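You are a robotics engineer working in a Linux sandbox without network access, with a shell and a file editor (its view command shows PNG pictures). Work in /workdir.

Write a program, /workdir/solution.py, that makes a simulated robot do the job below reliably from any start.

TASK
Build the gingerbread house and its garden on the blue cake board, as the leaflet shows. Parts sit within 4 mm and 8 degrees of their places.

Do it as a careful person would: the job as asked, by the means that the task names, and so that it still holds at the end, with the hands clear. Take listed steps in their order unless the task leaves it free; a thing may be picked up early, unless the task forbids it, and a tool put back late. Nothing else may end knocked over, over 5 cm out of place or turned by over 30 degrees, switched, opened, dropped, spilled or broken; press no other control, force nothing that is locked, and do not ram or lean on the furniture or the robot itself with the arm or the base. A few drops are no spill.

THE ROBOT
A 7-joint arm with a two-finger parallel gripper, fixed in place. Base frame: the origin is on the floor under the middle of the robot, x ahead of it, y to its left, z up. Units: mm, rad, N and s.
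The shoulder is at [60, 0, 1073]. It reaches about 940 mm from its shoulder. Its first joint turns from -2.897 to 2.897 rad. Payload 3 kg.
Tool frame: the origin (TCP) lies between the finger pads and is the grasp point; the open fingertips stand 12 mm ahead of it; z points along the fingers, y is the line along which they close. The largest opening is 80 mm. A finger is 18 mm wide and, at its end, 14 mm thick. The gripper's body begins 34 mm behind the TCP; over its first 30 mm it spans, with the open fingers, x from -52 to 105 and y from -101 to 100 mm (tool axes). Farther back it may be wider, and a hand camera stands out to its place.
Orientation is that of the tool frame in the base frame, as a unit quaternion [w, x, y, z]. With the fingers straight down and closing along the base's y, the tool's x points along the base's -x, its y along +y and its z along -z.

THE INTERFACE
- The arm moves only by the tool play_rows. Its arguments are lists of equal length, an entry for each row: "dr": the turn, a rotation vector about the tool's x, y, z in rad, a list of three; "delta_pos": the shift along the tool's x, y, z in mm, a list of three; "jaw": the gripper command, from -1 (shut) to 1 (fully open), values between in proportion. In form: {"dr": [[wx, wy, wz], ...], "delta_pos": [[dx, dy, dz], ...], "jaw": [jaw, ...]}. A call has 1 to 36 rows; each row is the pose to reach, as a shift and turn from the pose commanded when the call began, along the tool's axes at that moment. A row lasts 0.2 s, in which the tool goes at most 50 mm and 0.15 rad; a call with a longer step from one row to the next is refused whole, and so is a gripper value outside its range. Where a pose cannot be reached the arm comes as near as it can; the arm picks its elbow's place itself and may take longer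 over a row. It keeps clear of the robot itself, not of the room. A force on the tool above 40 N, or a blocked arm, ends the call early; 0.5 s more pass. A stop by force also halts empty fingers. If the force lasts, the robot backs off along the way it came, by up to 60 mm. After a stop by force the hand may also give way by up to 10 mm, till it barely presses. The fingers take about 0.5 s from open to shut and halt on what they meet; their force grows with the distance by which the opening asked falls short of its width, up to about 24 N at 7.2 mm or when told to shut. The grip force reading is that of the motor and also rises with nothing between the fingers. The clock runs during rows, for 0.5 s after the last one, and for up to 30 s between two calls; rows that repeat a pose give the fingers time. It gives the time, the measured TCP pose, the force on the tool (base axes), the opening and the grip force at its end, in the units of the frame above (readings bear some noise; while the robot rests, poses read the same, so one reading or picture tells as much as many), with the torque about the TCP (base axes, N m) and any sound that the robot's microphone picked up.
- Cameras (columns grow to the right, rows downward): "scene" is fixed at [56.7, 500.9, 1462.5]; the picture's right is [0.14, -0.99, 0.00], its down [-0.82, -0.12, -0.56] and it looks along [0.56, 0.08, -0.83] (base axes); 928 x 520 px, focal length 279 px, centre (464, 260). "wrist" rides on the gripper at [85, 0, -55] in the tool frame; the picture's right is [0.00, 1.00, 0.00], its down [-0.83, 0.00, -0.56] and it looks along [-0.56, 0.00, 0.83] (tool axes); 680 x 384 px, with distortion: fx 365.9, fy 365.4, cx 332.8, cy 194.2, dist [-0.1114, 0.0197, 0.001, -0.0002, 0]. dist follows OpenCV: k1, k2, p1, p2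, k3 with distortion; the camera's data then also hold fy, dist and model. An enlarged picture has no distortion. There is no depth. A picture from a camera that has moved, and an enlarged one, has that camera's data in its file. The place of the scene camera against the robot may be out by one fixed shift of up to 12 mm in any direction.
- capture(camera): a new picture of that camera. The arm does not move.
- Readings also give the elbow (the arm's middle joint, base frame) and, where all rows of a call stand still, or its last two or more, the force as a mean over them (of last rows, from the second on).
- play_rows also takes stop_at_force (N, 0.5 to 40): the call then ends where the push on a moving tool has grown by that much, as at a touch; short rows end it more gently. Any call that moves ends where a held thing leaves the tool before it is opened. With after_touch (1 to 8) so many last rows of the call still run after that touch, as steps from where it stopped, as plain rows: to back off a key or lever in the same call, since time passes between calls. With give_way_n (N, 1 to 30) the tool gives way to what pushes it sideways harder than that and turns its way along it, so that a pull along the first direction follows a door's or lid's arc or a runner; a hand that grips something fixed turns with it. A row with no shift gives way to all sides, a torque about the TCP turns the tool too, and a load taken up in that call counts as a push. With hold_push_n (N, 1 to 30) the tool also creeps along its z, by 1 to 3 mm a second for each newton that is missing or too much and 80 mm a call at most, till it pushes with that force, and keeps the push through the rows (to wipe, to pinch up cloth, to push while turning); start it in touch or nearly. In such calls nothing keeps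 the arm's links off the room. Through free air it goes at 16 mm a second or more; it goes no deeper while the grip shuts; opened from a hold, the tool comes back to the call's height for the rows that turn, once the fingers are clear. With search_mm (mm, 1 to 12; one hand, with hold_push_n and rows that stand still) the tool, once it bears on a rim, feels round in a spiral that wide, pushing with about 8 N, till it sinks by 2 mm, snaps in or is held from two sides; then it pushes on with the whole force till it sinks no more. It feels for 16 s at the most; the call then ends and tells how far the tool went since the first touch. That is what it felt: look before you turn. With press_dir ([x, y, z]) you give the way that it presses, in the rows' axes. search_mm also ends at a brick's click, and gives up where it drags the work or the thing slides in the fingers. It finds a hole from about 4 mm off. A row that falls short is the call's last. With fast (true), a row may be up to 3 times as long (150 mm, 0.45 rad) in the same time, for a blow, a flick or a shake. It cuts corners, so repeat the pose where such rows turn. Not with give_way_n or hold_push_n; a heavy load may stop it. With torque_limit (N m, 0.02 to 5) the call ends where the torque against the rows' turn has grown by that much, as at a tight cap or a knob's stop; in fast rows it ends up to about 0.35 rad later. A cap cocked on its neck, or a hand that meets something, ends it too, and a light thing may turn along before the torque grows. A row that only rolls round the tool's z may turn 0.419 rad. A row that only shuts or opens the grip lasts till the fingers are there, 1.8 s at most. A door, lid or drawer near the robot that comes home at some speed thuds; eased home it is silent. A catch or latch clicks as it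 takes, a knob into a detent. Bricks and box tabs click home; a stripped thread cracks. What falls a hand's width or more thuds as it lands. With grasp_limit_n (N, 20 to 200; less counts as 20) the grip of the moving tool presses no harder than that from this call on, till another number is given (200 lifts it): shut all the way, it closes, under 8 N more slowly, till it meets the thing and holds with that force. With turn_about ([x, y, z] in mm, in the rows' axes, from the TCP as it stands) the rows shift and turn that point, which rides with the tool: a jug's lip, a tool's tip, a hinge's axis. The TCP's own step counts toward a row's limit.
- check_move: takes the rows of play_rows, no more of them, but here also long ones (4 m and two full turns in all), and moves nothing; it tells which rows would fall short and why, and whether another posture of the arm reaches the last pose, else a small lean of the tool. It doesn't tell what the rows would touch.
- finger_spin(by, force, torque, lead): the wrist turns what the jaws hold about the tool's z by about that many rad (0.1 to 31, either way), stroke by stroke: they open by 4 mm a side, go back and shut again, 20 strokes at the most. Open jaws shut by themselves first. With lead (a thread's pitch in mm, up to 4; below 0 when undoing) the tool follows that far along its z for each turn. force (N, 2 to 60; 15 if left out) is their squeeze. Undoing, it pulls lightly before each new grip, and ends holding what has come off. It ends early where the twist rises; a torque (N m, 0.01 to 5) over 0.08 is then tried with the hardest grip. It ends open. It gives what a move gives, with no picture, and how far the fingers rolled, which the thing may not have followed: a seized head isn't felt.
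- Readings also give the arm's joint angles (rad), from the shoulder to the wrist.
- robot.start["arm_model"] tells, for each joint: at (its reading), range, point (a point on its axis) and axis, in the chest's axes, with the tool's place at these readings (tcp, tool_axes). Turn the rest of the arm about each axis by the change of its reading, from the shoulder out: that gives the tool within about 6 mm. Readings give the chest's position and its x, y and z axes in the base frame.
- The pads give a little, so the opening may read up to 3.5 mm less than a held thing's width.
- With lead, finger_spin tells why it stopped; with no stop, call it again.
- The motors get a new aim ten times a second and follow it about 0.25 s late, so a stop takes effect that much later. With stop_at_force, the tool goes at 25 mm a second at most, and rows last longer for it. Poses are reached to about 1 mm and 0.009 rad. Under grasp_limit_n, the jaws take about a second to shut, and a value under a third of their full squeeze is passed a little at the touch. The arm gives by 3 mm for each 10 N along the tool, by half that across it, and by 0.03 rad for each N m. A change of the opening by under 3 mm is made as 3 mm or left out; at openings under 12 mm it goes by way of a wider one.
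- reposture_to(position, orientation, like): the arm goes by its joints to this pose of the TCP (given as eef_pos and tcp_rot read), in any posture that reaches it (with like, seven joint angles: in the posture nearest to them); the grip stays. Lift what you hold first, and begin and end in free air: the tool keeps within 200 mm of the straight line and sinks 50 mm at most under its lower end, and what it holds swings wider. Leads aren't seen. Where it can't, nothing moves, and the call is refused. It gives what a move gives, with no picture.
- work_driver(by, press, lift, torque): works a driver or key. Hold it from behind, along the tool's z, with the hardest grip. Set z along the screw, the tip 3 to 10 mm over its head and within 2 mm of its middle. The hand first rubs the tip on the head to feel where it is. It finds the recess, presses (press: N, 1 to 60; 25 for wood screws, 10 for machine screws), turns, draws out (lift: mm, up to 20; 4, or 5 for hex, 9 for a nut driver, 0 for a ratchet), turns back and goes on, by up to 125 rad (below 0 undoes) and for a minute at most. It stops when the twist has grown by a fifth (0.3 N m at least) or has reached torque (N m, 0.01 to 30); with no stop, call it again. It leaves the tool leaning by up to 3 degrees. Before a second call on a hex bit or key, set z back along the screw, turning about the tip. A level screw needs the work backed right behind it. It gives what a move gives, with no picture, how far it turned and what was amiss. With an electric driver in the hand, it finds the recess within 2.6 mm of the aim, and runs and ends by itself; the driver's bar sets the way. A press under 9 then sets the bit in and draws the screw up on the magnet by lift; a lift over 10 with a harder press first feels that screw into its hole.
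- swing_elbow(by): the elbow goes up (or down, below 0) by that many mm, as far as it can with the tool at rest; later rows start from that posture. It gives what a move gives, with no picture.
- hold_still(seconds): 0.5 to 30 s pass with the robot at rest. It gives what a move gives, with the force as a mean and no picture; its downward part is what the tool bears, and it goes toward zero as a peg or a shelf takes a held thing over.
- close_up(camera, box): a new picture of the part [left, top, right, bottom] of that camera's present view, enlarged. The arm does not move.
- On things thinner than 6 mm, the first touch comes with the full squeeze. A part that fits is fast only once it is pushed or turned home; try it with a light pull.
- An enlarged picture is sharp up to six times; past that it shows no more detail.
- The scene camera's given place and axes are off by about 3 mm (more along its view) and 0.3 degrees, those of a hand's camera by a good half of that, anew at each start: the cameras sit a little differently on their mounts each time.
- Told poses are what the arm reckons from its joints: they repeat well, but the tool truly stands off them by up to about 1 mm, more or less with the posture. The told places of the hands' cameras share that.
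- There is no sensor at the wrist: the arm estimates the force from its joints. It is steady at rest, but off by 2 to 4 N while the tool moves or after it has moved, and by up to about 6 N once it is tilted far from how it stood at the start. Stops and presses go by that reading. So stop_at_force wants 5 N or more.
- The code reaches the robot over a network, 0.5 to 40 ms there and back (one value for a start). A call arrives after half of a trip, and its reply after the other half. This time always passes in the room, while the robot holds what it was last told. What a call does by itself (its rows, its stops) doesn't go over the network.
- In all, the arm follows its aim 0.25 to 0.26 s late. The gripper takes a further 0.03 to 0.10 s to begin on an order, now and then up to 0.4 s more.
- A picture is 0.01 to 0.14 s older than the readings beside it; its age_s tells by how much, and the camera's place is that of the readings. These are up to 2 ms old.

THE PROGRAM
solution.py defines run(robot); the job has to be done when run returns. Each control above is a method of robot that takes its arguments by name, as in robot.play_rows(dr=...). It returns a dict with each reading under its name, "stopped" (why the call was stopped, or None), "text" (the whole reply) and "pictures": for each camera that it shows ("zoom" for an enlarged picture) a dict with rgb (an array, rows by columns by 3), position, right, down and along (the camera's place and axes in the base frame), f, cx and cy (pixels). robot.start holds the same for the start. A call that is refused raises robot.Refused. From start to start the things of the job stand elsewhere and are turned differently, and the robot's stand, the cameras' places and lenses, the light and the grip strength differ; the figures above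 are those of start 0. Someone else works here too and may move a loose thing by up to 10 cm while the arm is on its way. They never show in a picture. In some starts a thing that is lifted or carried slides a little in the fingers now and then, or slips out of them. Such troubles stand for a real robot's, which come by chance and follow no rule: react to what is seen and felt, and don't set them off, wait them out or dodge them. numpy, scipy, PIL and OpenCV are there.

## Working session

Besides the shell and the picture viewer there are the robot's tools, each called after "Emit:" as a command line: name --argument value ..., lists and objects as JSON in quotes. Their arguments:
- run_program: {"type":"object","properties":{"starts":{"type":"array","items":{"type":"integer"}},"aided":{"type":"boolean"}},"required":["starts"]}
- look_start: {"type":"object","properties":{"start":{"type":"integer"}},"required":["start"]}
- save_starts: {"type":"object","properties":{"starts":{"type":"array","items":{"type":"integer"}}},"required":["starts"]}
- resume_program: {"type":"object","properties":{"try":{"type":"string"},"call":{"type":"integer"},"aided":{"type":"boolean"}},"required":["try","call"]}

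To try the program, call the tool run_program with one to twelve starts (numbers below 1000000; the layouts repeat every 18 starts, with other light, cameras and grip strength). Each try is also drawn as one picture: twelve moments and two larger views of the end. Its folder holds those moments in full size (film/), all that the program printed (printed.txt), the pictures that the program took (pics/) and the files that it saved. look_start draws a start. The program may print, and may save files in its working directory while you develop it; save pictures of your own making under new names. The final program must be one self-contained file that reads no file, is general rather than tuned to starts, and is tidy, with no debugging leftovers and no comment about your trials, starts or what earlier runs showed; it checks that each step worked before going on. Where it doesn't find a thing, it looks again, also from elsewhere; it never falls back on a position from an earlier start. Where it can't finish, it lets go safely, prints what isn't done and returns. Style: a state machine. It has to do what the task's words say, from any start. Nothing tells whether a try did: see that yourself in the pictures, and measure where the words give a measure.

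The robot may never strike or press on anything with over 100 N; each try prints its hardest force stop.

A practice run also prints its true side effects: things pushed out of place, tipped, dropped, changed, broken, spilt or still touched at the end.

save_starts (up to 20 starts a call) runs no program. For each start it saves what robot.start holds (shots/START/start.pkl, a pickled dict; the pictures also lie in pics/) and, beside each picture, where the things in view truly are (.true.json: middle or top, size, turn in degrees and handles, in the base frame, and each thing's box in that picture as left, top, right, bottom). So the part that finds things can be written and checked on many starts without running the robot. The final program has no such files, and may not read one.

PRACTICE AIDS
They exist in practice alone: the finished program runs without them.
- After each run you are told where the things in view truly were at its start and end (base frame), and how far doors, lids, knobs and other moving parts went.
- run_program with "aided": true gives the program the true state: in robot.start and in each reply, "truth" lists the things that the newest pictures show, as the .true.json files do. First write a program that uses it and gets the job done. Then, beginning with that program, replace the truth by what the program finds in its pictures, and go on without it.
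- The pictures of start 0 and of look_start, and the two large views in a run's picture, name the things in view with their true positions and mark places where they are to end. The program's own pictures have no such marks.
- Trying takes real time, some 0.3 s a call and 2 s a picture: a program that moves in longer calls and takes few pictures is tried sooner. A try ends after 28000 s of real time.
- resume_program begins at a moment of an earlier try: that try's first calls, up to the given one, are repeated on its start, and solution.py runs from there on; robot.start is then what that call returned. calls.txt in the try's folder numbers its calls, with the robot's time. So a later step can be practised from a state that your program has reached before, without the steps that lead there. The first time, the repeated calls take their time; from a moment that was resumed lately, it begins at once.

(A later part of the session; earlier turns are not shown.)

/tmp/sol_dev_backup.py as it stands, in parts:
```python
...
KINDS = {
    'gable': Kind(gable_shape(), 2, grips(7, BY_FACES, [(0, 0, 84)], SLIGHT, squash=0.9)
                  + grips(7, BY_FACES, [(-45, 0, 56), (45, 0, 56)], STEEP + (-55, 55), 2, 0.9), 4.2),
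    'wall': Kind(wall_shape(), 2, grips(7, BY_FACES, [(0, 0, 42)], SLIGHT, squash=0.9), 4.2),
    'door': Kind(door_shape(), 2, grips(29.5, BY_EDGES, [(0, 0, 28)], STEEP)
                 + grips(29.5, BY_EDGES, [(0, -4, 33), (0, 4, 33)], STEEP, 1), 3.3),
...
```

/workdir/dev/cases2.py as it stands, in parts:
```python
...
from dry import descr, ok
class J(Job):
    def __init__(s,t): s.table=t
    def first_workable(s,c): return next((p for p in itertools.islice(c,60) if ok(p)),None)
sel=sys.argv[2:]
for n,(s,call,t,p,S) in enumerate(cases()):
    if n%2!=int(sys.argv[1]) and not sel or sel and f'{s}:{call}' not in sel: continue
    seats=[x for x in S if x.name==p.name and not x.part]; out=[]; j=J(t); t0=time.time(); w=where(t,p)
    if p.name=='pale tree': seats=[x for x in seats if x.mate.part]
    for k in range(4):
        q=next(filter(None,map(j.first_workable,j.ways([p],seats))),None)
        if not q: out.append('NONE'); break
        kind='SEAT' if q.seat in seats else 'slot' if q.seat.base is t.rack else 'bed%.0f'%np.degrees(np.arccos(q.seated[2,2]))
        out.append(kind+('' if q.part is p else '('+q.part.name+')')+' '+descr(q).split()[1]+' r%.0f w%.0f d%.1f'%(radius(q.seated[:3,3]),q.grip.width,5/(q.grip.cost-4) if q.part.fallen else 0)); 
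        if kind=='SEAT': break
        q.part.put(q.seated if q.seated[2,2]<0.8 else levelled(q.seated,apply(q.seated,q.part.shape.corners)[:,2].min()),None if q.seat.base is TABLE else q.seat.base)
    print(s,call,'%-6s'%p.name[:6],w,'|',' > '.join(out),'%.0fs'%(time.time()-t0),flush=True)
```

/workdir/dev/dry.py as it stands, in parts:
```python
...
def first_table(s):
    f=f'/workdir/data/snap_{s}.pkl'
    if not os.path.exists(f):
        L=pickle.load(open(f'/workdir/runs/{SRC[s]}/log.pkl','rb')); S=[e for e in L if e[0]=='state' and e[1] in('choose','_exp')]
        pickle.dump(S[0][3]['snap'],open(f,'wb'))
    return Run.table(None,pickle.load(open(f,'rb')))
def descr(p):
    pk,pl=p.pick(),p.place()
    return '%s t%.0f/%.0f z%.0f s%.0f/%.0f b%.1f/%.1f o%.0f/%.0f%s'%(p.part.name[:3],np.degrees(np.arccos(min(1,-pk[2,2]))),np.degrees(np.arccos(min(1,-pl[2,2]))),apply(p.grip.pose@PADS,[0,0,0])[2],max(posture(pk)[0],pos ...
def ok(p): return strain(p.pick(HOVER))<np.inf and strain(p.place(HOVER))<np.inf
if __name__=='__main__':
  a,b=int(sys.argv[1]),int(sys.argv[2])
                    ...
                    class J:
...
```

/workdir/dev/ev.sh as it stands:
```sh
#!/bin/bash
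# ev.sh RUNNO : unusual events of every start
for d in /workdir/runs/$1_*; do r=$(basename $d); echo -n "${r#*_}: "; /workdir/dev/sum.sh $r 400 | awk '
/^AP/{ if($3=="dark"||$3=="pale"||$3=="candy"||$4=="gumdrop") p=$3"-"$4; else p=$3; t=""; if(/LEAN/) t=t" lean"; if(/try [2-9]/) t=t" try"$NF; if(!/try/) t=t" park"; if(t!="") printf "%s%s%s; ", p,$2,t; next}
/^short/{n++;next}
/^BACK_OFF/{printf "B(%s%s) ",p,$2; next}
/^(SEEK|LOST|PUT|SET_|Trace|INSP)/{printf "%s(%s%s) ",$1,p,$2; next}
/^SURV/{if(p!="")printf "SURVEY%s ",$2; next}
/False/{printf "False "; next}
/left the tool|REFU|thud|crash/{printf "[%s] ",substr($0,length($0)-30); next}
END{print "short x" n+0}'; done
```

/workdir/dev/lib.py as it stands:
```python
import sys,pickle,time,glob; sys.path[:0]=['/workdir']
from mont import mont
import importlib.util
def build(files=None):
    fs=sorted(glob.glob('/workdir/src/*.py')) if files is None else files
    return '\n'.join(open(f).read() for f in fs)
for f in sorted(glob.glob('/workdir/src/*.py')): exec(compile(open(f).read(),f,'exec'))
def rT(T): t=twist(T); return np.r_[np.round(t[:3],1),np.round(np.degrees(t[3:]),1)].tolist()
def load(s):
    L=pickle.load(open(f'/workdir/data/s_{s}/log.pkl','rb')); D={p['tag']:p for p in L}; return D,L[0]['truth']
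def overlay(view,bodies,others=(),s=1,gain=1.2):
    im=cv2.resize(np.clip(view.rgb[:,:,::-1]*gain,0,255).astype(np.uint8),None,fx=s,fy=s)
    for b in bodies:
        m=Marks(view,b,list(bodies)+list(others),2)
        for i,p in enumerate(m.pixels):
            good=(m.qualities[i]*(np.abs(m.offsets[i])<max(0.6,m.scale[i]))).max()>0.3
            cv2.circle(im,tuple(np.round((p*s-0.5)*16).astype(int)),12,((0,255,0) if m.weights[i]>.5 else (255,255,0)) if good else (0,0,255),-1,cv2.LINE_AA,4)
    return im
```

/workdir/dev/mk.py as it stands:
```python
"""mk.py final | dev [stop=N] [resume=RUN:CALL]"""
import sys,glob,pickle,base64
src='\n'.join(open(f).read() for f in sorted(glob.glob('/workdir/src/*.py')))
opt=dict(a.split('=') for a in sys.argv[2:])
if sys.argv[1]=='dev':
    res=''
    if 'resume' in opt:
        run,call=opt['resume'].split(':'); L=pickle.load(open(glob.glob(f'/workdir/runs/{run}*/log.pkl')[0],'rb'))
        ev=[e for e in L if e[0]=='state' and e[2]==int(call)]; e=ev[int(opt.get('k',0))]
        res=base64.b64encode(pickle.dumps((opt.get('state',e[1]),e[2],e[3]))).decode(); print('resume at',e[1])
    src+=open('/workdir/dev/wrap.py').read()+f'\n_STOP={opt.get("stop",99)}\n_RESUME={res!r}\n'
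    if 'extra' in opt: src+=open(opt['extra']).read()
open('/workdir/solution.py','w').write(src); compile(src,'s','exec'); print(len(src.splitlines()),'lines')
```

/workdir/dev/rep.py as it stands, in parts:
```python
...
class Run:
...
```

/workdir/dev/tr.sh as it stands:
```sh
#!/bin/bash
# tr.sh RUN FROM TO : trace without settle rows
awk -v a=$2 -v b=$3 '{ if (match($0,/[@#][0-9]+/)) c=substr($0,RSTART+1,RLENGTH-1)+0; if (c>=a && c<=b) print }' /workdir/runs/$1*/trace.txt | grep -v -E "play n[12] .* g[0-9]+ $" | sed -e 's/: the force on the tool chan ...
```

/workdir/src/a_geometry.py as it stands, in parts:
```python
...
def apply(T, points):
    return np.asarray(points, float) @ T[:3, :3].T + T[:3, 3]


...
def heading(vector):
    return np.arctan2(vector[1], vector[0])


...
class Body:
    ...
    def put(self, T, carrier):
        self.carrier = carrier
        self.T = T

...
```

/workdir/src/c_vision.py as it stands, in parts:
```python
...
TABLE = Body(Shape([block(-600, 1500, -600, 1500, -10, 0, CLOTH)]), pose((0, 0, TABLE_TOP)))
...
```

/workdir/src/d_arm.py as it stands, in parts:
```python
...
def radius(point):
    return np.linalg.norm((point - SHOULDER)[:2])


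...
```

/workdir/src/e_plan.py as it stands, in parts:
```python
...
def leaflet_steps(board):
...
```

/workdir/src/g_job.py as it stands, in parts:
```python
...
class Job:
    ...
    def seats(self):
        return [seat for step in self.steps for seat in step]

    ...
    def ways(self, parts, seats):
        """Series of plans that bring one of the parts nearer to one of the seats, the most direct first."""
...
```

```bash
cd /workdir/dev; pkill -f cases2; python3 - <<'E'
s=open('dry.py').read()
s=s[:s.index("if __name__")]+'''class J(Job):
    def __init__(s,t): s.table=t
    def first_workable(s,c): return next((p for p in itertools.islice(c,60) if ok(p)),None)
if __name__=='__main__':
  a,b=int(sys.argv[1]),int(sys.argv[2])
  for s in map(int,sys.argv[3:] or range(18)):
    t=first_table(s); steps=leaflet_steps(t.board); out=[]; t0=time.time(); used=[]; j=J(t)
    for k,step in enumerate(steps[:b+1]):
        n=0
        while any(not x.part for x in step) and n<8:
            n+=1; seats=[x for x in step if not x.part]; parts=[p for p in t.parts if p not in used and p.name in [x.name for x in seats]]
            if k<a:
                seat=seats[0]; p=next(p for p in parts if p.name==seat.name); p.put(seat.T,t.board); seat.part=p; used.append(p); continue
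            q=next(filter(None,map(j.first_workable,j.ways(parts,seats))),None)
            if not q: out.append('NONE '+seats[0].name); break
            q.part.put(q.seated,None if q.seat.base is TABLE else q.seat.base)
            if q.seat in seats: q.seat.part=q.part; used.append(q.part)
            else: out.append('PARK '+descr(q)+' at r%.0f'%radius(q.part.centre))
    print(s,'; '.join(out),'%.0fs'%(time.time()-t0),flush=True)
'''
open('dry.py','w').write(s)
E
(timeout 560 python3 dry.py 0 9 0 1 2 3 4 5 6 7 8 > /tmp/d0 2>&1 & timeout 560 python3 dry.py 0 9 9 10 11 12 13 14 15 16 17 > /tmp/d1 2>&1; wait); cat /tmp/d0 /tmp/d1 | cut -c1-220; cd ..; python3 dev/mk.py dev extra=dev/ex16.py; cat dev/dr.py
```

```text
0  22s
1  26s
2  24s
3  24s
4  22s
5  30s
6  22s
7  24s
8  23s
9  20s
10 PARK roo t37/37 z20 s650/650 b0.3/0.3 o14/14 w27 at r807 23s
11  24s
12  22s
13  23s
14  27s
15  25s
16  22s
17  23s
2183 lines
import sys,glob,re
from scipy.spatial.transform import Rotation
import numpy as np
for f in sorted(glob.glob(f'/workdir/runs/{sys.argv[1]}*/trace.txt')):
    print('==',f.split('/')[-2]); cur=None; out=[]
    for l in open(f):
        if l.startswith('DROP'):
            m=re.match(r'DROP (.*) at (\d+)',l); cur=[m[1].replace(' gumdrop','').replace(' tree','').replace('candy ','')+':'+m[2]]; out.append(cur)
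        elif cur is None: continue
        elif l.startswith('  ident'):
            ok='True' in l; s=max(eval(re.search(r'(True|False) (\[[^\]]*\])',l)[2]) or [0]); m=re.search(r'at\[(\S+) (\S+) (\S+)\|(\S+) (\S+) (\S+?)\]',l)
            if state=='CHECK': cur.append('ok' if ok else 'F')
            elif state!='SEEK' or not ok:
                t='%.0f'%np.degrees(np.arccos(Rotation.from_rotvec(np.radians([float(x) for x in m.groups()[3:]])).as_matrix()[2,2])) if m else 'seat'
                cur.append('(%.1f,%s)'%(s,t) if ok else 'nf')
        elif l.startswith('SKIP'): cur.append('SKIP'+re.search(r' on (\w+)',l)[1][:2])
        elif re.match(r'[A-Z_]+ @',l):
            state=l.split()[0]; c=l.split()[1]
            if state=='APPROACH': cur.append('A'+c)
            if state in('LOST','BACK_OFF','PUT_BACK','SET_DOWN','SURVEY'): cur.append({'LOST':'L','BACK_OFF':'B','PUT_BACK':'PB','SET_DOWN':'SD','SURVEY':'SV'}[state])
            if state=='SEEK' and prev in('APPROACH','GRASP'): cur.append(prev[0].lower()+'!')
            prev=state
    for c in out:
        if c[-1][0]=='A': c.pop()
        print(' ',re.sub(r'(B )\1+',lambda m:'B%d '%(len(m[0])//2),' '.join(c))[:170])
```

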